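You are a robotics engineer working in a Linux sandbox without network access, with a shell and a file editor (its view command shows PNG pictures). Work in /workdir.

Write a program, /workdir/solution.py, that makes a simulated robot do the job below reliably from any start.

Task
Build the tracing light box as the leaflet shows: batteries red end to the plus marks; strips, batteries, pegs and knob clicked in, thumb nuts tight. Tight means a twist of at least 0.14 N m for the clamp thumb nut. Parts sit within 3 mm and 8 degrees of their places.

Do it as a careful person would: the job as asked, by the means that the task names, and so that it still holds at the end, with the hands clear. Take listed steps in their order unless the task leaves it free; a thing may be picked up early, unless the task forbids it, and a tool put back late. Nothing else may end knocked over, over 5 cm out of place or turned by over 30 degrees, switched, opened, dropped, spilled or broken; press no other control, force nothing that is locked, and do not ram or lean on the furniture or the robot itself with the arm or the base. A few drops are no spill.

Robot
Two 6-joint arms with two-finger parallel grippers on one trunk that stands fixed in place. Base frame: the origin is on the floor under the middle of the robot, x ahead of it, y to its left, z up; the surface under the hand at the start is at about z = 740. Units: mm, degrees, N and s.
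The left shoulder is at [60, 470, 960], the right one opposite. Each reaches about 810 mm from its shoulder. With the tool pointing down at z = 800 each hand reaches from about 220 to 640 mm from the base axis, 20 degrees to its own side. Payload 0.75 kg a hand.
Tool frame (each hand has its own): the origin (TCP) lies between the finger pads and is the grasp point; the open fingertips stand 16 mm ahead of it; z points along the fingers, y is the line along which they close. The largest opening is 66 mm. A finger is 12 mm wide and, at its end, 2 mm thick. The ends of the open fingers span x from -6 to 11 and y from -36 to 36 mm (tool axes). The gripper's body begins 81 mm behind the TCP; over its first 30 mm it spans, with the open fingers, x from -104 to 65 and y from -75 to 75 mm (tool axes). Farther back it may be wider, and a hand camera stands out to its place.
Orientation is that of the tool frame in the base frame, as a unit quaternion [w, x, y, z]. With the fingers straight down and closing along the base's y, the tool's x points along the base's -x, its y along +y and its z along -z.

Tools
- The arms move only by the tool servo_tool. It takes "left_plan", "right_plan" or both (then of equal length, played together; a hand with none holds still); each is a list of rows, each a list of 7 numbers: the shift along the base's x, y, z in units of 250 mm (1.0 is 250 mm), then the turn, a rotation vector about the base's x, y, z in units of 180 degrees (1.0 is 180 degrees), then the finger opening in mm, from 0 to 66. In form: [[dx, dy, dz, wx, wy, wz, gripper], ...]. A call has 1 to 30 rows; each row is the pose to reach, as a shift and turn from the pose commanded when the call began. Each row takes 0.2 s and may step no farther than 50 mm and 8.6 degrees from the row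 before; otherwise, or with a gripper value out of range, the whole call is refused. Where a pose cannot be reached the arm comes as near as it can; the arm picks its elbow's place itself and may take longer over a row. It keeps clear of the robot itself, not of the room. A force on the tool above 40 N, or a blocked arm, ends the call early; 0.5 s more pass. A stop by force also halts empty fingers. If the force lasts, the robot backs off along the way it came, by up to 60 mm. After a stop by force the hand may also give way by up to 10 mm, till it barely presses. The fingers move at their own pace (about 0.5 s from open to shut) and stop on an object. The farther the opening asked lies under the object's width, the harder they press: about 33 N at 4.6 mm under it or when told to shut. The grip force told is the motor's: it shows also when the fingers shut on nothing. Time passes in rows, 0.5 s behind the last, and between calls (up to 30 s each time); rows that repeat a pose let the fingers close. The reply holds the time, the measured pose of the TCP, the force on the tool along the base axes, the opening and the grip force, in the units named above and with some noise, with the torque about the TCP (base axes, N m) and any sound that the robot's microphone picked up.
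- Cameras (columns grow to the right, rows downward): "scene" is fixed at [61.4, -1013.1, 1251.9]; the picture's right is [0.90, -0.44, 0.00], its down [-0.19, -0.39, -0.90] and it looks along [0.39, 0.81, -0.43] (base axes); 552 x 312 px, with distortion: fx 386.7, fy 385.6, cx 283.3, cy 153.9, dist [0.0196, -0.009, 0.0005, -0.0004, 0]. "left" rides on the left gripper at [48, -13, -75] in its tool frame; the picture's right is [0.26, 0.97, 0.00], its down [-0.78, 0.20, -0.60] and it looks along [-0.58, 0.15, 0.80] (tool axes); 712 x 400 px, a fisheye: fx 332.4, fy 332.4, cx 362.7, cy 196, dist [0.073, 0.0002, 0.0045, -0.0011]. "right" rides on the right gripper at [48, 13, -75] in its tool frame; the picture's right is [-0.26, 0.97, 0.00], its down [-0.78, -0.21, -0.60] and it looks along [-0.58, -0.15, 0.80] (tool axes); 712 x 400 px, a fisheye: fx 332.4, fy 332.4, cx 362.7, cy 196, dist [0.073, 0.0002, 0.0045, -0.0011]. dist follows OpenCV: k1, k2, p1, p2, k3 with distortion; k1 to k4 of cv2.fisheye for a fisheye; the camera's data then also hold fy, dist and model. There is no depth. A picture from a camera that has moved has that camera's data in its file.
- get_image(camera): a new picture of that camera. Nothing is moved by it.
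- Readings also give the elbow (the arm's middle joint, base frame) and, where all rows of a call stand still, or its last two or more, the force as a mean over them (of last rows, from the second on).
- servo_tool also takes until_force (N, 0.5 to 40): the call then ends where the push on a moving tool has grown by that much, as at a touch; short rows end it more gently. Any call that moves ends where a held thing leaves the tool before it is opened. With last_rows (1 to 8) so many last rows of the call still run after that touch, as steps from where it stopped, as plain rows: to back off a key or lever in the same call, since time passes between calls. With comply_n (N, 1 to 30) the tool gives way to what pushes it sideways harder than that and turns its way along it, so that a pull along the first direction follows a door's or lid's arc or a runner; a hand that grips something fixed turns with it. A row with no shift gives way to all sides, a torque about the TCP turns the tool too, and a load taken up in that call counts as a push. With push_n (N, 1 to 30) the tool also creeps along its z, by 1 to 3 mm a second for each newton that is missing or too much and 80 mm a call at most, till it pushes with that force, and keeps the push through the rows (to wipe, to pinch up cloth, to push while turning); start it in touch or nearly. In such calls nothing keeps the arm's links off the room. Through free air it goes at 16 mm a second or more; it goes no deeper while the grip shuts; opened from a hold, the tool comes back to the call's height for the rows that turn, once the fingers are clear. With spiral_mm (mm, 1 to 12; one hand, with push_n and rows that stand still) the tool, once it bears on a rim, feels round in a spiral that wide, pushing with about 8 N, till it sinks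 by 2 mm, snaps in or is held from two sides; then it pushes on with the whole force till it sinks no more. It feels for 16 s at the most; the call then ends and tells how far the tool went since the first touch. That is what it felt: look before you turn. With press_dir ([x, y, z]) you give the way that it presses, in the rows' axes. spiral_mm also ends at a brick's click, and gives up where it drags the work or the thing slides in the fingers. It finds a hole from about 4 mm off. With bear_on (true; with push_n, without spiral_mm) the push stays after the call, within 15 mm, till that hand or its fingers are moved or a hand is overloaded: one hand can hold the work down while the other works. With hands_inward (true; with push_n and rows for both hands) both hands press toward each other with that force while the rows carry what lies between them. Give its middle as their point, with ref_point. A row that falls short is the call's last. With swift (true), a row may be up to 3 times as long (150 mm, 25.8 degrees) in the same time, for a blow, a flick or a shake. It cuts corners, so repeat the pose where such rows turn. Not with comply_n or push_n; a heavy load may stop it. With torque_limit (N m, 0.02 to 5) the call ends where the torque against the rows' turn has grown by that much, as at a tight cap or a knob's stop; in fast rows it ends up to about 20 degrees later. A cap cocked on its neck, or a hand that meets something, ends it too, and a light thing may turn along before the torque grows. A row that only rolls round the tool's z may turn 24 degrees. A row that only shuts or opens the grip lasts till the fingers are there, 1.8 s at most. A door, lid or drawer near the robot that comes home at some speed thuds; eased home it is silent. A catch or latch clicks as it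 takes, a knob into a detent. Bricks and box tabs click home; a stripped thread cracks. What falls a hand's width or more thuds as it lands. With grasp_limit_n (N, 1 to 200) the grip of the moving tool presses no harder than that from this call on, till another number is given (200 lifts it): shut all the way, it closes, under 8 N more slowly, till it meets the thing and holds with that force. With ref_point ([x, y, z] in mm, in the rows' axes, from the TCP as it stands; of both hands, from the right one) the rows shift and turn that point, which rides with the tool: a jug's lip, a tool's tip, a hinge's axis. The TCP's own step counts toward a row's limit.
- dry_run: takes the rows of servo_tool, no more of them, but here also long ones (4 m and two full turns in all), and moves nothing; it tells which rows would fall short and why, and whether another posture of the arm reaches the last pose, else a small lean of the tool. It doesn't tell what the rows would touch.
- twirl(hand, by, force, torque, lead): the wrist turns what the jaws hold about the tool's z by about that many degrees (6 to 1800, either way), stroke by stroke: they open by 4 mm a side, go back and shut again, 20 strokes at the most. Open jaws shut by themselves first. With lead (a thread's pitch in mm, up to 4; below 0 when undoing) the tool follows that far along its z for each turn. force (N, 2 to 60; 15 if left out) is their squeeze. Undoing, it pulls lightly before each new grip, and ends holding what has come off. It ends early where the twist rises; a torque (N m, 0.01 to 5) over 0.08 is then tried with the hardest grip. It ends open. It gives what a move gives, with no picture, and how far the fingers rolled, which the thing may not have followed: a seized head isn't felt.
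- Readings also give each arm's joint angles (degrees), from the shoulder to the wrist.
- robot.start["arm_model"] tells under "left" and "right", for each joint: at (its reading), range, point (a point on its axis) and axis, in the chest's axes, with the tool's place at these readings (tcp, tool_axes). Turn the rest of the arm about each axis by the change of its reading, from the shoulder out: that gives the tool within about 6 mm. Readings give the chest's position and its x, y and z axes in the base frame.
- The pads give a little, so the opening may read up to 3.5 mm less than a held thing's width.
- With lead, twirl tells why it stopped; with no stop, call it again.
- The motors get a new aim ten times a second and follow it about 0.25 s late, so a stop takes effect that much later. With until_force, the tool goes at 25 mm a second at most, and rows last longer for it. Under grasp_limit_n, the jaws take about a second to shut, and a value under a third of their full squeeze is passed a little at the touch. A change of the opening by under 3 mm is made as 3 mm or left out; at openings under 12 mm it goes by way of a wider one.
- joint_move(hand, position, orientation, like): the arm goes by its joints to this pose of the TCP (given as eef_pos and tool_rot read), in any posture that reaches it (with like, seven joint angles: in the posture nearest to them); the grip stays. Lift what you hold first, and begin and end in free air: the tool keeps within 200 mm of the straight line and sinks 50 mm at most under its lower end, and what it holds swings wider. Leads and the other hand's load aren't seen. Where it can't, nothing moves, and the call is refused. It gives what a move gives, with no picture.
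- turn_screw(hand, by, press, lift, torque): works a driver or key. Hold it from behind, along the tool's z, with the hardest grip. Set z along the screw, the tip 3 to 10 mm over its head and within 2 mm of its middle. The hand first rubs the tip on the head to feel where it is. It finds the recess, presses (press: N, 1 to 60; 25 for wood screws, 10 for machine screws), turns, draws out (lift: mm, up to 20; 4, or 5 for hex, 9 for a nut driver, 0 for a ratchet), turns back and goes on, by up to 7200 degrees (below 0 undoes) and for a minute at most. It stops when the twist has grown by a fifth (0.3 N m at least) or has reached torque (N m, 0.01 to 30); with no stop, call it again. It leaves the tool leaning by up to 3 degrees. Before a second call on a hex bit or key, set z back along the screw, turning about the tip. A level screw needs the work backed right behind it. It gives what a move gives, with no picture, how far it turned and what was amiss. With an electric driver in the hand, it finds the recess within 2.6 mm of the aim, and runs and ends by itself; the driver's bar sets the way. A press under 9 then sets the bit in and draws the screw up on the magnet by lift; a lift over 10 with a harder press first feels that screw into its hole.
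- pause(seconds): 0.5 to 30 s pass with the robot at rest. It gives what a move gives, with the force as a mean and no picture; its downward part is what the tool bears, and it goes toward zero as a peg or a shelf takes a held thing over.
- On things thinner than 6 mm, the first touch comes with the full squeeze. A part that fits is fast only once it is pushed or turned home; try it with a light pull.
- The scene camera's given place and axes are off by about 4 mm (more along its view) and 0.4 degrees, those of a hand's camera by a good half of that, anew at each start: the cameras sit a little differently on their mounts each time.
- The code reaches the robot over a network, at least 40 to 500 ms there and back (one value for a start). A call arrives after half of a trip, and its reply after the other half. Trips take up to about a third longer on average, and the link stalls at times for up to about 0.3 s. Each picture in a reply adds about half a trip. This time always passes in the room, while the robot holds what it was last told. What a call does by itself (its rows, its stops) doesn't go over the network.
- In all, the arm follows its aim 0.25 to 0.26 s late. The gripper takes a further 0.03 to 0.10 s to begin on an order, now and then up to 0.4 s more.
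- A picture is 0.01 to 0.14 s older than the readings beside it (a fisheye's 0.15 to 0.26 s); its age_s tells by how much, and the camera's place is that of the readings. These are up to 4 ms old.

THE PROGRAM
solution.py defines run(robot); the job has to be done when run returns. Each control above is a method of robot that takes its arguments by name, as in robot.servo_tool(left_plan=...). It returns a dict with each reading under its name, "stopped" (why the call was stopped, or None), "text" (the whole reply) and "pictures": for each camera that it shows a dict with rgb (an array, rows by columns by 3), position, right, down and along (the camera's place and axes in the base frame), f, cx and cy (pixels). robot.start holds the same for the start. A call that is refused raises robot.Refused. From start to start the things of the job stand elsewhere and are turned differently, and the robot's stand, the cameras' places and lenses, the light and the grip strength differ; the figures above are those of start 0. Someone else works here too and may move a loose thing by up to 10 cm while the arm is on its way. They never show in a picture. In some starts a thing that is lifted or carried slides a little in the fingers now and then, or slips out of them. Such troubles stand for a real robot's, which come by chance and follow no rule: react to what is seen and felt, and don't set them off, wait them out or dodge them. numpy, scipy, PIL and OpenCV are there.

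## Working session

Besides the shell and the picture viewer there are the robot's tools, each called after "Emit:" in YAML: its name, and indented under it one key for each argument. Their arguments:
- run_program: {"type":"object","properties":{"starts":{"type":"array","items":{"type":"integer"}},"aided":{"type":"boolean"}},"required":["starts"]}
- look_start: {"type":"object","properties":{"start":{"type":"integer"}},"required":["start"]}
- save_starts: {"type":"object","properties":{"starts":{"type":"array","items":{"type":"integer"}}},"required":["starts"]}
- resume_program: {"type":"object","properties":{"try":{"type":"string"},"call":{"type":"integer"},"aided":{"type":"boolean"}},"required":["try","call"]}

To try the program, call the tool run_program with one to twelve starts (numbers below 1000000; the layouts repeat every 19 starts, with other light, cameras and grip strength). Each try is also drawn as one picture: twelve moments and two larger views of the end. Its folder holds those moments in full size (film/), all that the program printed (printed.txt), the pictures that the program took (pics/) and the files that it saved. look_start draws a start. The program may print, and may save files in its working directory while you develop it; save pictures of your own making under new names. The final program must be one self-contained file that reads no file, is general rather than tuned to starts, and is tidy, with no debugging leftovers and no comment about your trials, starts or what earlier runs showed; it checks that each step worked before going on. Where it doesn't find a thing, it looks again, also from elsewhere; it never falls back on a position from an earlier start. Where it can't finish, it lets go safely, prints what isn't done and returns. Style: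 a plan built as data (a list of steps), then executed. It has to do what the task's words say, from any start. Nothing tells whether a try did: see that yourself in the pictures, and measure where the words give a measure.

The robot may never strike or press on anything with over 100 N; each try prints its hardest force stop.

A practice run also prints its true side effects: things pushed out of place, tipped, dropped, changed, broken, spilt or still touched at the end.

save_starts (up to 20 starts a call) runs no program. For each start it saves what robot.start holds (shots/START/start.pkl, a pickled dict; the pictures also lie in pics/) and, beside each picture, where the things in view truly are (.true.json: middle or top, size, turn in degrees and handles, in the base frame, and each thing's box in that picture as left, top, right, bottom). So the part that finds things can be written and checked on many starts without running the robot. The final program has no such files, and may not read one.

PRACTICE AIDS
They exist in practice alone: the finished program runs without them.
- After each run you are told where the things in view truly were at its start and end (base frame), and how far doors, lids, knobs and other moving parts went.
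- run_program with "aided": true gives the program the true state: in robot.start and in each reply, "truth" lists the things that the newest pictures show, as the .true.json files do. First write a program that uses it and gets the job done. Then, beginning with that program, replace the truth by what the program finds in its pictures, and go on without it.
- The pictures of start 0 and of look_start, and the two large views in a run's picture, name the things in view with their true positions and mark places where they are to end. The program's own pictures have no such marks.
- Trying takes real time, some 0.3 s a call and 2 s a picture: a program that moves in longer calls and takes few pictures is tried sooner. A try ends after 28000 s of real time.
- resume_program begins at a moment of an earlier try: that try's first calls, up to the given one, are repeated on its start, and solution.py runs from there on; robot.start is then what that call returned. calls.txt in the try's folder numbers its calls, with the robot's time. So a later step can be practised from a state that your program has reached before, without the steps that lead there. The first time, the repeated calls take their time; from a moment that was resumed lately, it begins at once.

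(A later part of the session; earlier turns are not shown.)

```bash
cd /workdir; cat src/e_things.py src/l_hands.py
```

```text
# ----------------------------------------------------------------------------------------------
# The kit. All places are in the board's frame: on the mat, under the middle of the four studs
# ----------------------------------------------------------------------------------------------

TABLE_LEVEL = -9.0
MAT_X, MAT_Y = (-225, 105), (-410, 330)
STUDS = [(70, -78), (70, 78), (-70, -78), (-70, 78)]
HOLDERS_X, HOLDERS_Y, SHAFT_X = (-26, 4, 34, 64), -135, -59
POCKETS_Y = (-58, -29, 0, 29, 58)
RACK_X = -185
WALL_TOP, STUD_TOP = 29.6, 47.5
BOTH = (-1, 1)


def board_solids():
    parts = [block(MAT_X, MAT_Y, (-2, 0), "mat"), block(MAT_X, MAT_Y, (TABLE_LEVEL, -2), "wood"),
             block((-80, 80), (-175, 90), (0, 10), "wood"), block((-60, 60), (-82, 82), (9, 10.3), "white"),
             rod(SHAFT_X, HOLDERS_Y, (10, 16), 8, "alloy"), rod(SHAFT_X, HOLDERS_Y, (16, 26), 3, "steel"),
             block(span(RACK_X, 20), (-75, 75), (0, 8.8), "wood")]
    parts += [rod(RACK_X, y, (8.3, 8.85), 3.4, "hole") for y in (-56, 0, 56)]
    parts += [rod(x, y, (WALL_TOP, STUD_TOP), 2.8, "steel") for x, y in STUDS]
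    for s in BOTH:
        parts += [block((s * 60, s * 80), (-90, 90), (10, WALL_TOP), "wood"),
                  block((-60, 60), (s * 82, s * 90), (10, WALL_TOP), "wood"),
                  block(span(10.3, 100), span(225 + s * 50, 9.8), (0, 7.5), "wood")]
        parts += [block(span(x, 25.3), span(225 + s * 60, 9.5), (0, 7.5), "wood") for x in (-180, -120)]
        for y in POCKETS_Y:
            parts += [block((s * 49, s * 53), span(y, 18.6), (10, 18.6), "black")]
            parts += [block((s * 38, s * 49), (y + t * 7, y + t * 9.3), (10, 17.8), "black") for t in BOTH]
        for y, t in ((-175.7, -1), (90.7, 1)):
            parts += [block((s * 80.7, s * 86.6), (y - t * 14, y + t * 5.9), (0, 7.7), "wood"),
                      block((s * 66.7, s * 80.7), (y, y + t * 5.9), (0, 7.7), "wood")]
        parts += [block(span(x + s * 9.5, 4.4), span(y + t * 18, 4.4), (0, 4.7), "wood")
                  for x in (-170, -95) for y in (-245, -340.3) for t in BOTH]
    for x in HOLDERS_X:
        parts += [block(span(x, 8), span(HOLDERS_Y, 54), (10, 13.4), "black"),
                  block(span(x, 8), span(-169.4, 2), (10, 10.2), "red"),
                  block(span(x, 2), span(-169.4, 8), (10, 10.2), "red")]
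        for s in BOTH:
            parts += [block(span(x, 12), (HOLDERS_Y + s * 26, HOLDERS_Y + s * 29), (10, 28), "steel")]
            parts += [block((x + t * 7.6, x + t * 10.3), span(HOLDERS_Y + s * 18, 5.6), (10, 20.9), "black") for t in BOTH]
    return parts


def grid_lines():
    marks = [(x, y, 0, 0, 1, 0) for x in np.arange(-210.2, 100, 50) for y in np.arange(-405, 315, 2.0)]
    marks += [(x, y, 0, 1, 0, 0) for y in np.arange(-390.2, 315, 50) for x in np.arange(-220, 100, 2.0)]
    return np.split(np.array(marks), 2, axis=1)


BOARD, GRID, HERE = Shape(board_solids()), grid_lines(), np.eye(4)
FITTINGS = Shape(BOARD.solids[2:], 50)
TABLE = Shape([block((-250, 600), (-900, 900), (TABLE_LEVEL - 30, TABLE_LEVEL), "table")], 50)


def level(points):
    """The height of the bare mat or table at these places."""
    x, y = np.moveaxis(np.asarray(points)[..., :2], -1, 0)
    return np.where((x > MAT_X[0]) & (x < MAT_X[1]) & (y > MAT_Y[0]) & (y < MAT_Y[1]), 0.0, TABLE_LEVEL)


@dataclass
class Kind:
    """A sort of part. Its frame has z up when it is built in; a battery's z points to its red end."""
    shape: Shape
    paints: tuple         # those it is told by
    rests: list           # how it can lie: axes, and the turn about the vertical after which it looks the same
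    pinches: list         # how it can be held: the line of the jaws, the width, the middle, and a cost
    twins: list           # the turns in its own frame that leave it as good as it was
    round: bool = False
    raised: float = 0.0   # by the blocks that it is laid out on


def drilled(x, y, zs, radius):
    return rod(x, y, (zs[0] - 0.02, zs[1] + 0.02), radius, "hole")


def bar(paint, ticks, holes):
    return Shape([block((-10, 10), (-90, 90), (-4, 4), paint)] + [drilled(0, y, (-4, 4), r) for y, r in holes]
                 + [block((-8, 8), span(y, 2), (3.9, 4.03), "white") for y in ticks])


def along(line, width, direction, offsets, cost_per_mm=0.0, cost=0.0):
    return [(line, width, direction * offset, cost + cost_per_mm * abs(offset)) for offset in offsets]


UP, SIDEWAYS, UPSIDE_DOWN, ROLLED = np.eye(3), rot(Y, 90), rot(X, 180), rot(X, 90)
HALF_TURNS, SPINS = [UP, rot(Z, 180)], [rot(Z, a) for a in np.arange(0, 360, 10)]
BAR_PINCHES = along(X, 20, Y, (0, -30, 30, -48, 48, -64, 64), 0.012)
KINDS = {
    "panel": Kind(Shape([block((-80, 80), (-90, 90), (-2, 2), "white")]
                        + [block((-24.8, 24.8), (s * 80, s * 90), (2, 14), "grey") for s in BOTH]
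                        + [drilled(x, y, (-2, 2), 3.5) for x, y in STUDS]),
                  ("white", "grey"), [(UP, 180)], [(Y, 10, np.array([0, s * 85, 7]), 0) for s in BOTH], HALF_TURNS, raised=7.5),
    "scale bar": Kind(bar("white", [], [(-78, 3.55), (78, 3.55)]), ("white",), [(UP, 180)], BAR_PINCHES, HALF_TURNS, raised=7.5),
    "peg bar": Kind(bar("black", (-58, -20, 20, 58), [(-78, 3.55), (78, 3.55), (-40, 3.3), (0, 3.3), (40, 3.3)]),
                    ("black",), [(UP, 180)], BAR_PINCHES, HALF_TURNS, raised=7.5),
    "battery": Kind(Shape([rod(0, 0, (-24.8, 11.2), 6.9, "blue"), rod(0, 0, (11.2, 24), 6.95, "red")]),
                    ("blue", "red"), [(SIDEWAYS, 360)], along(X, 14, Z, (0, -10, 10, -18, 18), 0.15), SPINS, True),
    "strip": Kind(Shape([block((-47.8, 47.8), (-5.85, 5.85), (-6.3, 6.2), "alloy"), block((-43, 43), (-5.2, 5.2), (6, 6.3), "white")]
                        + [block(span(x, 5), (-2.5, 2.5), (6, 6.5), "led") for x in np.arange(-35, 36, 10)]),
                  ("white", "led"), [(UP, 180), (ROLLED, 360), (UPSIDE_DOWN, 180)],
                  along(Y, 12, X, (0, -20, 20), 0.05) + along(Z, 13, X, (0, -25, 25), 0.02), HALF_TURNS),
    "nut": Kind(Shape([rod(0, 0, (-3.5, 6.4), 10.3, "brass"), rod(0, 0, (-6.4, -3.5), 7, "brass"), drilled(0, 0, (-6.4, 6.4), 3.1)]),
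                ("brass",), [(UP, 0), (SIDEWAYS, 360), (UPSIDE_DOWN, 0)], along(X, 20.6, Z, (1.5,)) + along(Z, 13, Z, (0,)), SPINS, True),
    "round peg": Kind(Shape([rod(0, 0, (-5.9, 5.9), 5.9, "orange"), rod(0, 0, (-12.5, -5.9), 2.8, "orange")]),
                      ("orange",), [(SIDEWAYS, 360), (UPSIDE_DOWN, 0)], along(X, 12, Z, (0,)) + along(X, 6, Z, (-9.5,), cost=3), SPINS, True),
    "flat peg": Kind(Shape([block((-3.5, 3.5), (-8.8, 8.8), (-5.9, 5.9), "orange"), block((-2.6, 2.6), (-2.9, 2.9), (-12.7, -5.9), "orange")]),
                     ("orange",), [(SIDEWAYS, 360), (ROLLED, 360), (UPSIDE_DOWN, 180)],
                     along(Y, 18, Z, (0,)) + along(X, 7, Z, (0,)) + along(Y, 6, Z, (-9.5,), cost=3) + along(X, 5.5, Z, (-9.5,), cost=3),
                     HALF_TURNS),
    "knob": Kind(Shape([rod(0, 0, (-8, 8), 10.8, "black"), drilled(0, 0, (-8, 3), 3.4)]),
                 ("black",), [(UP, 0), (UPSIDE_DOWN, 0), (SIDEWAYS, 360)],
                 along(X, 22, Z, (0,)) + along(Z, 16, Z, (0,), cost=0.5), SPINS, True),
}


@dataclass(eq=False)
class Thing:
    name: str
    pose: np.ndarray
    worth: float      # how sure the pictures are of it
    built_in: bool = False
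    clicked: bool = False
    setbacks: int = 0

    @property
    def kind(self):
        return KINDS[self.name]

    @property
    def shape(self):
        return self.kind.shape
# ----------------------------------------------------------------------------------------------
# Taking, carrying and putting down
# ----------------------------------------------------------------------------------------------

def turned_spread(axes, deviations):
    """The covariance of a step whose deviations are given along these axes."""
    both = np.kron(np.eye(2), axes[:3, :3])
    return both @ np.diag(np.square(deviations)) @ both.T


def nearest_twin(kind, T, like):
    return max(twins(kind, T), key=lambda twin: np.trace(twin[:3, :3].T @ like[:3, :3]))


class Hands(Bench):

    def refit(self, thing, pictures):
        """Fits a loose part afresh in close pictures, in whichever way it lies; tells whether it is there."""
        views, kind = [(picture, [(BOARD, HERE)] + self.bodies(thing)) for picture in pictures], thing.kind
        flat = on_flat_ground(kind, thing.pose)
        spread = lying_spread(2.5, 0.6 if flat else 2.5, 1.5 if flat else 5, 3 if kind.shape.size > 20 else 8)
        fit = fit_body(views, kind.shape, thing.pose, spread, (16, 7, 3), None, 40)
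        accounts = [(worth_of(kind, fit, views) + 0.03, fit)]
        if len(kind.rests) > 1 and (kind.shape.size < 20 or accounts[0][0] < 1.25):
            points = apply(fit.pose, kind.shape.skin)
            spot = np.r_[(points.min(0) + points.max(0))[:2] / 2, level(fit.pose[:3, 3]) if flat else points[:, 2].min()]
            accounts.append(identify(kind, spot, heading(fit.pose[:, 0]), views))
        thing.worth, fit = max(accounts, key=lambda account: account[0])
        if thing.worth > 0.7:
            thing.pose = nearest_twin(kind, fit.pose, thing.pose)
        trace("refit", thing, pictures[-1])
        return thing.worth > 0.7

    def refit_held(self, arm):
        """Looks how the part sits in the fingers, and gives its pose."""
        picture = self.look(arm)
        tool = picture.pose @ inv(self.calibration.mount(arm.side))
        views, shape = [(picture, [(BOARD, HERE)] + self.bodies(arm.held))], arm.held.shape
        fit, slid = (fit_body(views, shape, tool @ arm.hold, turned_spread(tool, deviations), reaches, None, 40) for deviations, reaches
                     in (((1.2, 0.3, 1.2, 0.4, 3, 0.6), (14, 6, 3)), ((4, 0.5, 4, 1, 10, 1.5), (30, 12, 5, 3))))
        if slid.match > fit.match + 0.08:
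            fit = slid
        trace("held", arm, fit, picture, fit is slid)
        if fit.match > 0.25:
            arm.hold = inv(tool) @ fit.pose
        return tool @ arm.hold

    def reach_for(self, arm, tool, jaws=None):
        joints = arm.solve(tool, 0)
        if joints is None:
            raise Trouble("a place is out of reach")
        if not (self.travel(arm, joints, jaws) or self.travel(arm, joints, jaws)):
            raise Trouble("the way is blocked")

    def relocate(self, thing, pictures, within):
        """Looks for a part near where it was, however it may lie now; tells whether it is there."""
        allowed = self.free_cells() & (np.linalg.norm(MAP - thing.pose[:2, 3], axis=2) < within)
        found = search({thing.name: 1}, pictures, [(BOARD, HERE)] + self.bodies(thing), self.heights, allowed)
        if found:
            thing.pose, thing.worth = found[0].pose, found[0].worth
        trace("relocate", thing, pictures[-1], bool(found))
        return bool(found)

    def sight(self, thing, arm):
        """Makes sure of how a part lies that the arm's camera faces; in doubt it looks from other sides too."""
        pictures = [self.look(arm)]
        there = self.refit(thing, pictures) or self.relocate(thing, pictures, 130)
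        for swing in (75, -75, 150):
            if there and thing.worth > 1.0:
                break
            joints = self.viewpoint(arm, thing.pose[:3, 3], 150 if there else 230, swing)
            if joints is not None:
                self.travel(arm, joints, OPEN)
                pictures.append(self.look(arm))
                there = self.refit(thing, pictures) or self.relocate(thing, pictures, 130)
        if not there:
            self.things.remove(thing)
            self.duds.append(thing)
            raise Trouble(f"the {thing.name} is not where it was")

    def take(self, thing, move):
        """Takes a part as planned, unless a close look shows that it lies otherwise; tells which."""
        arm, planned = move.arm, thing.pose
        aim = inv(planned) @ move.start @ move.grip
        self.make_way(arm)
        self.reach_for(arm, shifted(planned @ aim, HOVER * way_out(planned @ aim)), OPEN)
        self.sight(thing, arm)
        tool, change = thing.pose @ aim, gap(planned, thing.pose)
        if norm(change[:3]) > 6 or norm(change[3:]) > 10 or arm.solve(tool, 1) is None:
            return False
        if norm(gap(arm.tool, tool)[:3]) > HOVER + 12:
            self.reach_for(arm, shifted(tool, HOVER * way_out(tool)), OPEN)
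        self.last_move = move
        for _ in range(3):
            arm.glide(shifted(tool, 12 * way_out(tool)), 10, move.jaws[0])
            arm.glide(tool, 6)
            if norm(arm.miss(tool)) > 1.8:
                arm.glide(tool, 6)
            if norm(arm.miss(tool)) < 2.6:
                break
        trace("miss", arm.miss(tool))
        arm.set_jaws(0)
        if not move.width - 4.5 < arm.opening < move.width + 2:
            arm.set_jaws(max(move.jaws[0], arm.opening + 6))
            raise Trouble(f"the fingers missed the {thing.name}")
        arm.held, arm.hold = thing, inv(arm.tool) @ tool @ inv(move.grip)
        arm.hold[1, 3] = inv(move.grip)[1, 3]
        arm.glide(shifted(arm.tool, 25 * Z), 10)
        return True

    def let_go(self, arm, jaws):
        """Opens the fingers and draws them up off the part."""
        arm.relax()
        if arm.held:
            arm.held.pose, arm.held = arm.tool @ arm.hold, None
        arm.set_jaws(jaws)
        self.withdraw(arm)

    def withdraw(self, arm):
        arm.glide(shifted(arm.tool, 14 * way_out(arm.tool)), 7)
        arm.follow(arm.sweep([self.raised(arm, arm.exact_joints(), 16)], 8))
        arm.set_jaws(OPEN)

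    def lay(self, move):
        """Lays the held part down on the mat, so that it comes to lie as planned."""
        arm, thing = move.arm, move.arm.held
        self.reach_for(arm, shifted(move.end @ inv(arm.hold), 20 * Z))
        self.refit_held(arm)
        tool = move.end @ inv(arm.hold)
        arm.glide(shifted(tool, -0.8 * Z), 6)
        arm.held, thing.pose = None, move.lying
        opened = shifted(tool, (move.jaws[1] - move.width) / 2 * upper_finger(tool))
        arm.glide(opened, 6, move.jaws[1])
        if askew(thing.kind, move.end) > 5:
            arm.glide(shifted(opened, 16 * unit(-tool[:3, 2] * (1, 1, 0.3))), 4)
        self.withdraw(arm)
        self.sight(thing, arm)

    def fetch(self, thing, target):
        """Takes a part so that it can be brought to its place, laying it down on the way if need be."""
        laid = 0
        for _ in range(9):
            move = next_move(self.arms.values(), thing, target, self.surroundings(thing), laid < 2)
            trace("move", thing, move)
            if move is None and not self.unblock(thing):
                break
            if move and self.take(thing, move):
                if move.lying is None:
                    return move
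                self.lay(move)
                laid += 1
        thing.setbacks += 1
        raise Trouble(f"the {thing.name} cannot be taken")

    def move_aside(self, thing):
        """Lays a part on a free spot of the mat; tells whether there is a way to."""
        for _ in range(3):
            move = detour(self.arms.values(), thing, None, self.surroundings(thing))
            trace("move", thing, move)
            if move is None:
                return False
            if self.take(thing, move):
                self.lay(move)
                return True
        return False

    def unblock(self, thing):
        """Takes away a loose part that lies close beside this one; tells whether there was one."""
        outline = apply(thing.pose, thing.shape.skin)
        gaps = {other: Scene([(other.shape, other.pose)]).distance(outline, 30).min()
                for other in self.things if other is not thing and not other.built_in and other.shape.size < 60}
        return any(self.move_aside(other) for other in sorted(gaps, key=gaps.get) if gaps[other] < 25)

    def put_aside(self, arm):
        """Lays the held part on a free spot of the mat, just as it is held."""
        thing, others = arm.held, self.surroundings(arm.held)
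        self.travel(arm, self.raised(arm, arm.exact_joints(), 25))
        held, scene = self.refit_held(arm), Scene([(FITTINGS, HERE)] + others[2:])
        poses = np.array([set_down(thing.kind, spot, rot(Z, turn) @ held[:3, :3])
                          for spot in free_spots([(FITTINGS, HERE)] + others[2:]) for turn in np.arange(0, 360, 20)])
        crowded = np.array([10 * ramp(scene.distance(apply(T, thing.shape.skin[::3]), 15).min(), 15, 0) for T in poses])
        tools = poses @ inv(arm.hold)
        tools[:, 2, 3] += np.maximum(1.5 - floor_room(tools, arm.opening + 12), 0)
        tool = best_tool([arm], tools, arm.opening + 12, others, 20 * Z, crowded + tools[:, 2, 3] / 5)[1]
        self.reach_for(arm, shifted(tool, 20 * Z))
        arm.glide(tool, 6)
        self.let_go(arm, arm.opening + 12)

    def recover(self, thing):
        """Frees the hands after a trouble, and looks where the part has got to."""
        for arm in self.arms.values():
            if arm.held and arm.opening > EMPTY:
                self.put_aside(arm)
            elif arm.held:
                below = (arm.tool @ arm.hold)[:3, 3]
                arm.held.pose = shifted(set_down(arm.held.kind, below, arm.held.kind.rests[0][0]), self.ground(below) * Z)
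                arm.held = None
            if arm.jaws < OPEN:
                self.let_go(arm, min(arm.opening + 10, OPEN))
        self.calibration.board_moved(1.5, 0.3)
        if thing in self.things:
            point = thing.pose[:3, 3]
            for arm in sorted(self.arms.values(), key=lambda arm: -arm.leeway(pose(point, DOWN))[1]):
                joints = self.viewpoint(arm, point, 190)
                if joints is not None:
                    self.make_way(arm)
                    self.travel(arm, joints, OPEN)
                    return self.sight(thing, arm)

    def choose(self, name, target):
        """The loose part of a kind that is best taken next; if none is known, it is looked for."""
        for round_trip in (SECOND_SURVEY, SURVEY, None):
            loose = [thing for thing in self.things if thing.name == name and not thing.built_in]
            if loose or round_trip is None:
                break
            self.take_stock(self.survey(round_trip))
            trace("stock", self)
        if not loose:
            raise Trouble(f"no {name} can be found")

        def effort(thing):
            move = direct_move(self.arms.values(), thing, target, self.surroundings(thing))
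            return (move.cost if move else 20) + 6 * ramp(thing.worth, 1.1, 0.6) + 25 * thing.setbacks - 20 * (thing is self.begun)
        self.begun = loose[0] if len(loose) == 1 else min(loose, key=effort)
        return self.begun
```

```bash
cd /workdir; cat src/m_seat.py src/n_nuts.py src/p_plan.py
```

```text
# ----------------------------------------------------------------------------------------------
# Building parts in
# ----------------------------------------------------------------------------------------------

@dataclass
class Seat:
    """Heights of a part above its place."""
    entry: float      # where it first meets its guides
    guided: float     # where they surely hold it
    rest: float       # where it stays until it is pressed home
    clicks: bool = False


SEATS = {"battery": Seat(14.6, 6.5, 3.4, True), "strip": Seat(8.3, 4.0, 1.2, True), "panel": Seat(17.9, 4.0, 0),
         "scale bar": Seat(13.9, 4.0, 0), "peg bar": Seat(13.9, 4.0, 0), "nut": Seat(6.0, 8.0, 4.0),
         "round peg": Seat(6.7, 5.0, 2.5, True), "flat peg": Seat(6.7, 5.0, 2.5, True), "knob": Seat(10.0, 6.0, 1.2, True)}


def astray(kind, T, place):
    """How far a part is beside its place, how far its highest point is above where it belongs, and its turn."""
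    step = gap(place, nearest_twin(kind, T, place))
    if kind.round:
        step[3:] -= place[:3, 2] * (step[3:] @ place[:3, 2])
    offsets = step[:3] + np.cross(np.radians(step[3:]), kind.shape.skin @ place[:3, :3].T)
    return norm(step[:2]), offsets[:, 2].max(), norm(step[3:])


def in_guides(thing, T, place):
    beside, above, turn = astray(thing.kind, T, place)
    return beside < (1.6 if thing.name == "nut" else 2.5) and above < SEATS[thing.name].guided + 0.5 and turn < (10 if thing.shape.size < 20 else 6)


def finger_tools(point):
    """Tool poses in which the lowest edge of the shut fingers' end lies on a point."""
    turns = [rot(Z, azimuth) @ rot(Y, -tilt) @ DOWN @ rot(Z, roll) for tilt, azimuth, roll
             in itertools.product(np.arange(0, 58, 4), np.arange(0, 360, 10), (0, 90, 180, 270))]
    return np.array([pose(point - axes @ (TIP - (4.8, 2.1, 0) * np.clip(axes[2] / 0.1, -1, 1)), axes) for axes in turns])


class Fitter(Hands):

    def feel_in(self, arm, place):
        """Lowers the held part into its guides, rocking it where it meets them."""
        seat, tool = SEATS[arm.held.name], place @ inv(arm.hold)
        if hand_room(Scene(self.surroundings(arm.held)), shifted(tool, seat.rest * Z), arm.opening, 4) < -2.5:
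            raise Trouble(f"the {arm.held.name} has slid too far in the fingers")
        arm.glide(shifted(tool, (seat.entry + 2.5) * Z), 6)
        height, rocked = seat.entry + 2, 0
        while rocked < 3 and not arm.clicked:
            aim = shifted(tool, max(height - 5, seat.rest - 2.5) * Z)
            arm.glide(aim, 3)
            before, height = height, -arm.miss(tool)[2]
            if height > seat.rest + 1.2 and before - height < 2.8 or arm.held.name == "nut":
                arm.rock(shifted(tool, max(height - 4.5, seat.rest - 2.5) * Z), 3.0, 24)
                height, rocked = -arm.miss(tool)[2], rocked + 1
            trace("feel", arm, tool, rocked)
            if height < seat.rest + 1.2 or rocked and height < seat.guided:
                break

    def push(self, arm, tool, point, forces, radius, lowest):
        """Presses down harder and harder until a click is heard, or the hand is that far above the tool pose."""
        for force in forces:
            height = -arm.miss(tool)[2]
            if arm.clicked or height < lowest or not arm.rock(shifted(tool, height * Z), radius, 12, force, point):
                break
            trace("push", arm, tool, force)
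        self.calibration.board_moved(0.5, 0.1)

    def insert(self, arm, place):
        """Brings the held part into its guides, and pushes it home as far as the grip allows."""
        thing, seat = arm.held, SEATS[arm.held.name]
        self.reach_for(arm, shifted(place, (seat.entry + 8) * Z) @ inv(arm.hold))
        for _ in range(5):
            self.refit_held(arm)
            arm.clicked = False
            self.feel_in(arm, place)
            self.calibration.board_moved(0.3, 0.05)
            if seat.clicks and thing.shape.size < 20:
                self.push(arm, place @ inv(arm.hold), place[:3, 3], (7,), 1.5, seat.rest + 0.5)
            if arm.clicked or in_guides(thing, self.refit_held(arm), place):
                if seat.clicks:
                    self.push(arm, place @ inv(arm.hold), place[:3, 3], (9, 14, 19), 1.0, -0.8)
                thing.clicked = arm.clicked
                return
            trace("astray", astray(thing.kind, arm.tool @ arm.hold, place))
            arm.glide(shifted(arm.tool, max(seat.entry + 7 - gap(place, arm.tool @ arm.hold)[2], 5) * Z), 5)
        raise Trouble(f"the {thing.name} does not go into its place")

    def inspect(self, thing, place, arm):
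        """Looks whether a part that has been let go sits in its guides."""
        picture, seat = self.look(arm), SEATS[thing.name]
        views = [(picture, [(BOARD, HERE)] + self.bodies(thing))]
        guess = shifted(place, (0 if thing.clicked else seat.rest) * Z)
        fits = [fit_body(views, thing.shape, T, lying_spread(1.2, 2, lean, lean), (14, 6, 3), None, 40)
                for T, lean in ((guess, min(60 / thing.shape.size, 3)), (thing.pose, 4))]
        fit = fits[fits[1].match > fits[0].match + 0.05]
        thing.pose, thing.worth = fit.pose, worth_of(thing.kind, fit, views)
        trace("inspect", thing, picture, astray(thing.kind, fit.pose, place), fit.match)
        if not (thing.clicked or thing.worth > 0.6 and in_guides(thing, fit.pose, place)):
            raise Trouble(f"the {thing.name} does not sit in its place")

    def press_home(self, thing, place):
        """Presses on a part with the shut fingers until it clicks."""
        point = np.r_[place[:2, 3], apply(place, thing.shape.skin)[:, 2].max() + SEATS[thing.name].rest]
        arm, tool = best_tool(self.arms.values(), finger_tools(point), 0, self.surroundings(thing), 14 * Z)
        self.make_way(arm)
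        self.reach_for(arm, shifted(tool, 14 * Z), 0)
        self.look(arm)
        arm.clicked = False
        for _ in range(4):
            arm.glide(shifted(tool, 5 * Z), 5)
            arm.glide(shifted(tool, -1.5 * Z), 3)
            if norm(arm.miss(tool)[:2]) < 1.4:
                break
        self.push(arm, tool, point, (9, 15, 21, 27, 33), 1.5, -SEATS[thing.name].rest - 2.5)
        self.let_go(arm, 0)
        thing.clicked = arm.clicked
        self.inspect(thing, place, arm)

    def set_in(self, thing, place):
        """Brings a part to its place."""
        if not in_guides(thing, thing.pose, place):
            move = self.fetch(thing, place)
            self.insert(move.arm, move.end)
            self.let_go(move.arm, move.jaws[1])
            self.inspect(thing, place, move.arm)

    def click_in(self, thing, place):
        self.set_in(thing, place)
        for _ in range(3):
            if not thing.clicked:
                self.press_home(thing, place)
        if not thing.clicked:
            raise Trouble(f"the {thing.name} does not click in")
# ----------------------------------------------------------------------------------------------
# Turning the thumb nuts, and sliding the board
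# ----------------------------------------------------------------------------------------------

PITCH, NUT_JAWS, TIGHT = 1.0, 33.0, 0.2
HANDY_DISTANCE = 465.0


def nut_tool(centre, tilt, azimuth):
    """The tool pose that has the fingertips on the knurled rim of an upright nut."""
    axes = rot(Z, azimuth) @ rot(Y, -tilt) @ DOWN
    return pose(centre + (4.8 * np.sin(np.radians(abs(tilt))) - 2.0) * Z - axes @ TIP, axes)


def widest_stroke(arms, centre, others):
    """The arm, the tool's tilt and the first and last azimuth of the longest clockwise turn about a nut."""
    scene, best = Scene(others), (0, None)
    for arm, tilt in itertools.product(arms, np.arange(0, 51, 5)):
        azimuths = np.arange(-240, 241, 6)
        tools = np.array([nut_tool(centre, tilt, azimuth) for azimuth in azimuths])
        joints, leeway = arm.leeway(tools)
        fine = (leeway > 9) & (np.abs(np.diff(joints, axis=0, prepend=joints[:1])).max(1) < 20)
        if fine.sum() * 6 - tilt > best[0]:
            fine[fine] = [hand_room(scene, tool, NUT_JAWS, 3) > 0.6 for tool in tools[fine]]
            runs, count = ndimage.label(fine)
            for run in (azimuths[runs == k + 1] for k in range(count)):
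                cut = max(np.ptp(run) - 240, 0) / 2
                best = max(best, (np.ptp(run) - 2 * cut - tilt, (arm, tilt, run[-1] - cut, run[0] + cut)), key=lambda entry: entry[0])
    if best[1] is None:
        raise Trouble("there is no room to turn the nut")
    return best[1]


class Builder(Fitter):

    def start_thread(self, arm, centre):
        """Gives the held nut its first turn, bearing down on it lightly."""
        tool, scene, path = shifted(arm.tool, -2.5 * Z), Scene(self.surroundings(arm.held)), []
        for turn in np.arange(0, -181, -7):
            joints = arm.solve(swung(tool, centre, turn), 2)
            if joints is None or hand_room(scene, swung(arm.tool, centre, turn), NUT_JAWS, 3) < 0:
                break
            path.append(joints)
        trace("first turn", 7 * len(path))
        if path:
            arm.follow(path)

    def stroke(self, arm, centre, tilt, first, last):
        """Grips the nut, turns it, opens and goes back; tells whether it was too tight for that."""
        count = int((first - last) / 16) + 2
        shares = np.r_[0, (eased(count) + np.arange(1, count + 1) / count) / 2]
        path = arm.leeway(np.array([nut_tool(centre, tilt, first + (last - first) * u) for u in shares]))[0]
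        there, back = arm.leading(path[1:], path[0])[0], arm.leading(path[-2::-1], path[-1])[0]
        jaws = [0] * (count + 2) + [NUT_JAWS] * (count + 2)
        if arm.send([arm.command] + there + [there[-1]] * 2 + back + [back[-1]], jaws, swift=True, torque_limit=TIGHT):
            return False
        arm.set_jaws(NUT_JAWS)
        arm.follow(path[np.abs(path - arm.joints).sum(1).argmin()::-1].repeat(2, axis=0))
        return True

    def nut_height(self, arm, thing, place):
        """How far above its place the arm's camera sees a nut."""
        self.calibration.board_moved(0.7, 0.15)
        picture = self.look(arm)
        views = [(picture, [(BOARD, HERE)] + self.bodies(thing))]
        fit = fit_body(views, thing.shape, shifted(place, (thing.pose - place)[2, 3] * Z), lying_spread(0.3, 2, 0.5, 0.1), (14, 6, 3))
        thing.pose, thing.worth = fit.pose, worth_of(thing.kind, fit, views)
        trace("nut", thing, picture, fit.match)
        if thing.worth < 0.5:
            raise Trouble("the nut has come off its stud")
        return fit.pose[2, 3] - place[2, 3]

    def tighten(self, thing, place):
        """Turns a nut down its stud until it sits on the bar and resists."""
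        centre, height = place[:3, 3], gap(place, thing.pose)[2]
        arm, tilt, first, last = widest_stroke(self.arms.values(), centre + 0.5 * Z, self.surroundings(thing))
        trace("strokes", arm.side, tilt, first, last)
        self.make_way(arm)
        self.reach_for(arm, shifted(nut_tool(centre + height * Z, tilt, first), 18 * Z), NUT_JAWS)
        height, turns, resisted, seated = self.nut_height(arm, thing, place), 0.0, 0, 0.0
        arm.glide(nut_tool(centre + height * Z, tilt, first), 6)
        while resisted < 2 and seated < 2.5:
            held_back = self.stroke(arm, centre + max(height, 0.3) * Z, tilt, first, last)
            turn = (first - last) / 360
            turns, thing.pose = turns + turn, shifted(place, max(height - PITCH * turn, 0) * Z)
            height = self.nut_height(arm, thing, place)
            trace("stroke", arm, held_back)
            if height < 1.0:
                resisted, seated = resisted + held_back, seated + turn
            if turns > 13 or turns > 4.5 and height > 5:
                self.let_go(arm, NUT_JAWS)
                thing.pose = shifted(thing.pose, 3 * Z)
                raise Trouble("the nut does not go down its stud")
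        self.let_go(arm, NUT_JAWS)

    def screw_on(self, thing, place):
        if not in_guides(thing, thing.pose, place):
            move = self.fetch(thing, place)
            self.insert(move.arm, move.end)
            self.start_thread(move.arm, place[:3, 3])
            self.let_go(move.arm, move.jaws[1])
            self.inspect(thing, place, move.arm)
        self.tighten(thing, place)

    def slide_board(self, distance):
        """Slides the board by its rack until the box stands this far ahead of the robot."""
        before = self.calibration.base_pose()
        shift = before[:3, 0] * (distance - inv(before)[0, 3]) * (1, 1, 0)
        ys, turns = np.arange(-66, 67, 6), [rot(Z, yaw) @ rot(Y, tilt) @ DOWN for yaw in (90, -90) for tilt in np.arange(-40, 41, 5)]
        tools = np.array([pose((RACK_X, y, 1.6 + 4.8 * abs(axes[2, 0])) - axes @ TIP, axes) for y in ys for axes in turns])
        arm, tool = best_tool(self.arms.values(), tools, 32, self.surroundings(), shift, np.repeat(np.abs(ys + 40) / 25, len(turns)))
        self.make_way(arm)
        self.reach_for(arm, shifted(tool, 22 * Z), 32)
        self.look(arm)
        arm.glide(tool, 6)
        arm.set_jaws(0)
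        start, end, force = arm.tool, shifted(tool, shift), 14.0
        for _ in range(24):
            left = arm.miss(end) * (1, 1, 0)
            if left @ unit(shift) < 8 or not 15 < arm.opening < 23:
                break
            way = unit(left + 20 * unit(shift))
            aim = shifted(end, 10 * way - left)
            joints = arm.leeway(aim)[0]
            arm.send([arm.leading([joints], arm.joints)[0][0] + arm.bend(joints, force * way + 6 * Z, apply(aim, TIP))] * 4)
            force = np.clip(force + 0.5 * (6 - (left - arm.miss(end)) @ way), 4, 30)
            trace("slide", arm, end, force)
        arm.relax()
        self.calibration.state[36:38] -= (apply(arm.tool, TIP) - apply(start, TIP))[:2]
        self.calibration.board_moved(7, 2)
        self.let_go(arm, 32)
        for point in ((-110, -90, 0), (-60, 40, 0)):
            joints = self.viewpoint(arm, np.array(point, float), 230)
            if joints is not None:
                self.travel(arm, joints)
                self.look(arm)
        self.leaflet = self.calibration.base_pose() @ inv(before) @ self.leaflet
        self.things = [thing for thing in self.things if level(apply(thing.pose, thing.shape.skin)).min() == 0 or thing.shape.size > 60
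                       or thing.pose[0, 3] < RACK_X and level(thing.pose[:3, 3]) == 0]
        trace("board", inv(self.calibration.base_pose())[:3, 3], heading(inv(self.calibration.base_pose())[:, 0]))
        if abs(inv(self.calibration.base_pose())[0, 3] - distance) > 18:
            raise Trouble("the board has not slid far enough")

    def complete_stock(self, pictures):
        for round_trip in (SURVEY, SECOND_SURVEY):
            if self.missing():
                pictures = pictures + self.survey(round_trip)
                self.take_stock(pictures)
        trace("stock", self)

    def get_bearings(self):
        for arm in self.arms.values():
            arm.anchor()
        pictures = self.find_board() + self.survey(SURVEY)
        self.home = inv(self.calibration.base_pose())[0, 3]
        leaflet = find_leaflet(pictures)
        self.leaflet = self.leaflet if leaflet is None else leaflet
        self.take_stock(pictures)
        trace("stock", self)

    def draw_board_near(self):
        for thing in list(self.things):
            if thing.pose[0, 3] < MAT_X[0] - 3 and MAT_Y[0] - 30 < thing.pose[1, 3] < MAT_Y[1] + 30 and thing.worth > 0.9:
                self.move_aside(thing)
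        self.slide_board(HANDY_DISTANCE)
        self.complete_stock([])

    def push_board_back(self):
        self.slide_board(self.home)

    def clear_hands(self):
        for arm in self.arms.values():
            self.park(arm)
# ----------------------------------------------------------------------------------------------
# The plan
# ----------------------------------------------------------------------------------------------

@dataclass
class Step:
    title: str
    action: callable
    part: str = None
    place: np.ndarray = None


PLAN = [
    Step("find the box and the parts", Builder.get_bearings),
    Step("draw the board within easy reach", Builder.draw_board_near),
    *[Step(f"click in battery {k + 1}", Builder.click_in, "battery", pose((x, HOLDERS_Y, 20.4), ROLLED))
      for k, x in enumerate(HOLDERS_X[::-1])],
    *[Step(f"click in LED strip {k + 1}", Builder.click_in, "strip", pose((0, y, 16.6))) for k, y in enumerate((0, 29, -29, 58, -58))],
    Step("lay on the diffuser panel", Builder.set_in, "panel", pose((0, 0, 31.6))),
    Step("put the scale bar on the near studs", Builder.set_in, "scale bar", pose((-70, 0, 37.5))),
    Step("put the peg bar on the far studs", Builder.set_in, "peg bar", pose((70, 0, 37.5))),
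    *[Step(f"screw on thumb nut {k + 1}", Builder.screw_on, "nut", pose((x, y, 47.6))) for k, (x, y) in enumerate(STUDS)],
    Step("click in the round peg", Builder.click_in, "round peg", pose((70, 0, 47.3))),
    *[Step(f"click in flat peg {k + 1}", Builder.click_in, "flat peg", pose((70, y, 47.3))) for k, y in enumerate((40, -40))],
    Step("click on the knob", Builder.click_in, "knob", pose((SHAFT_X, HOLDERS_Y, 24))),
    Step("push the board back", Builder.push_board_back),
    Step("take the hands away", Builder.clear_hands),
]
TRIES = 7


def carry_out(builder, step):
    """Does one step, beginning anew after a trouble; gives the last trouble if it could not be done."""
    trouble = builder.begun = None
    for arm in builder.arms.values():
        arm.shunned = {}
    for _ in range(TRIES):
        try:
            if trouble:
                builder.recover(builder.begun)
            if step.part is None:
                step.action(builder)
                return None
            thing, builder.last_move = builder.choose(step.part, step.place), None
            step.action(builder, thing, step.place)
            thing.pose, thing.built_in = step.place, True
            builder.renew_landmark()
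            return None
        except (Trouble, builder.robot.Refused) as error:
            trace("TROUBLE", error)
            trouble = error
            if builder.last_move:
                shun(builder.last_move.arm, step.part, builder.last_move.grip)
    return trouble


def run(robot):
    builder = Builder(robot)
    for k, step in enumerate(PLAN):
        trouble = carry_out(builder, step)
        if trouble:
            for last in PLAN[-2:]:
                carry_out(builder, last)
            print(f"Stopped, as {trouble}. Not done: " + "; ".join(left.title for left in PLAN[k:-2] or [step]))
            return
    print("The light box is built.")
```

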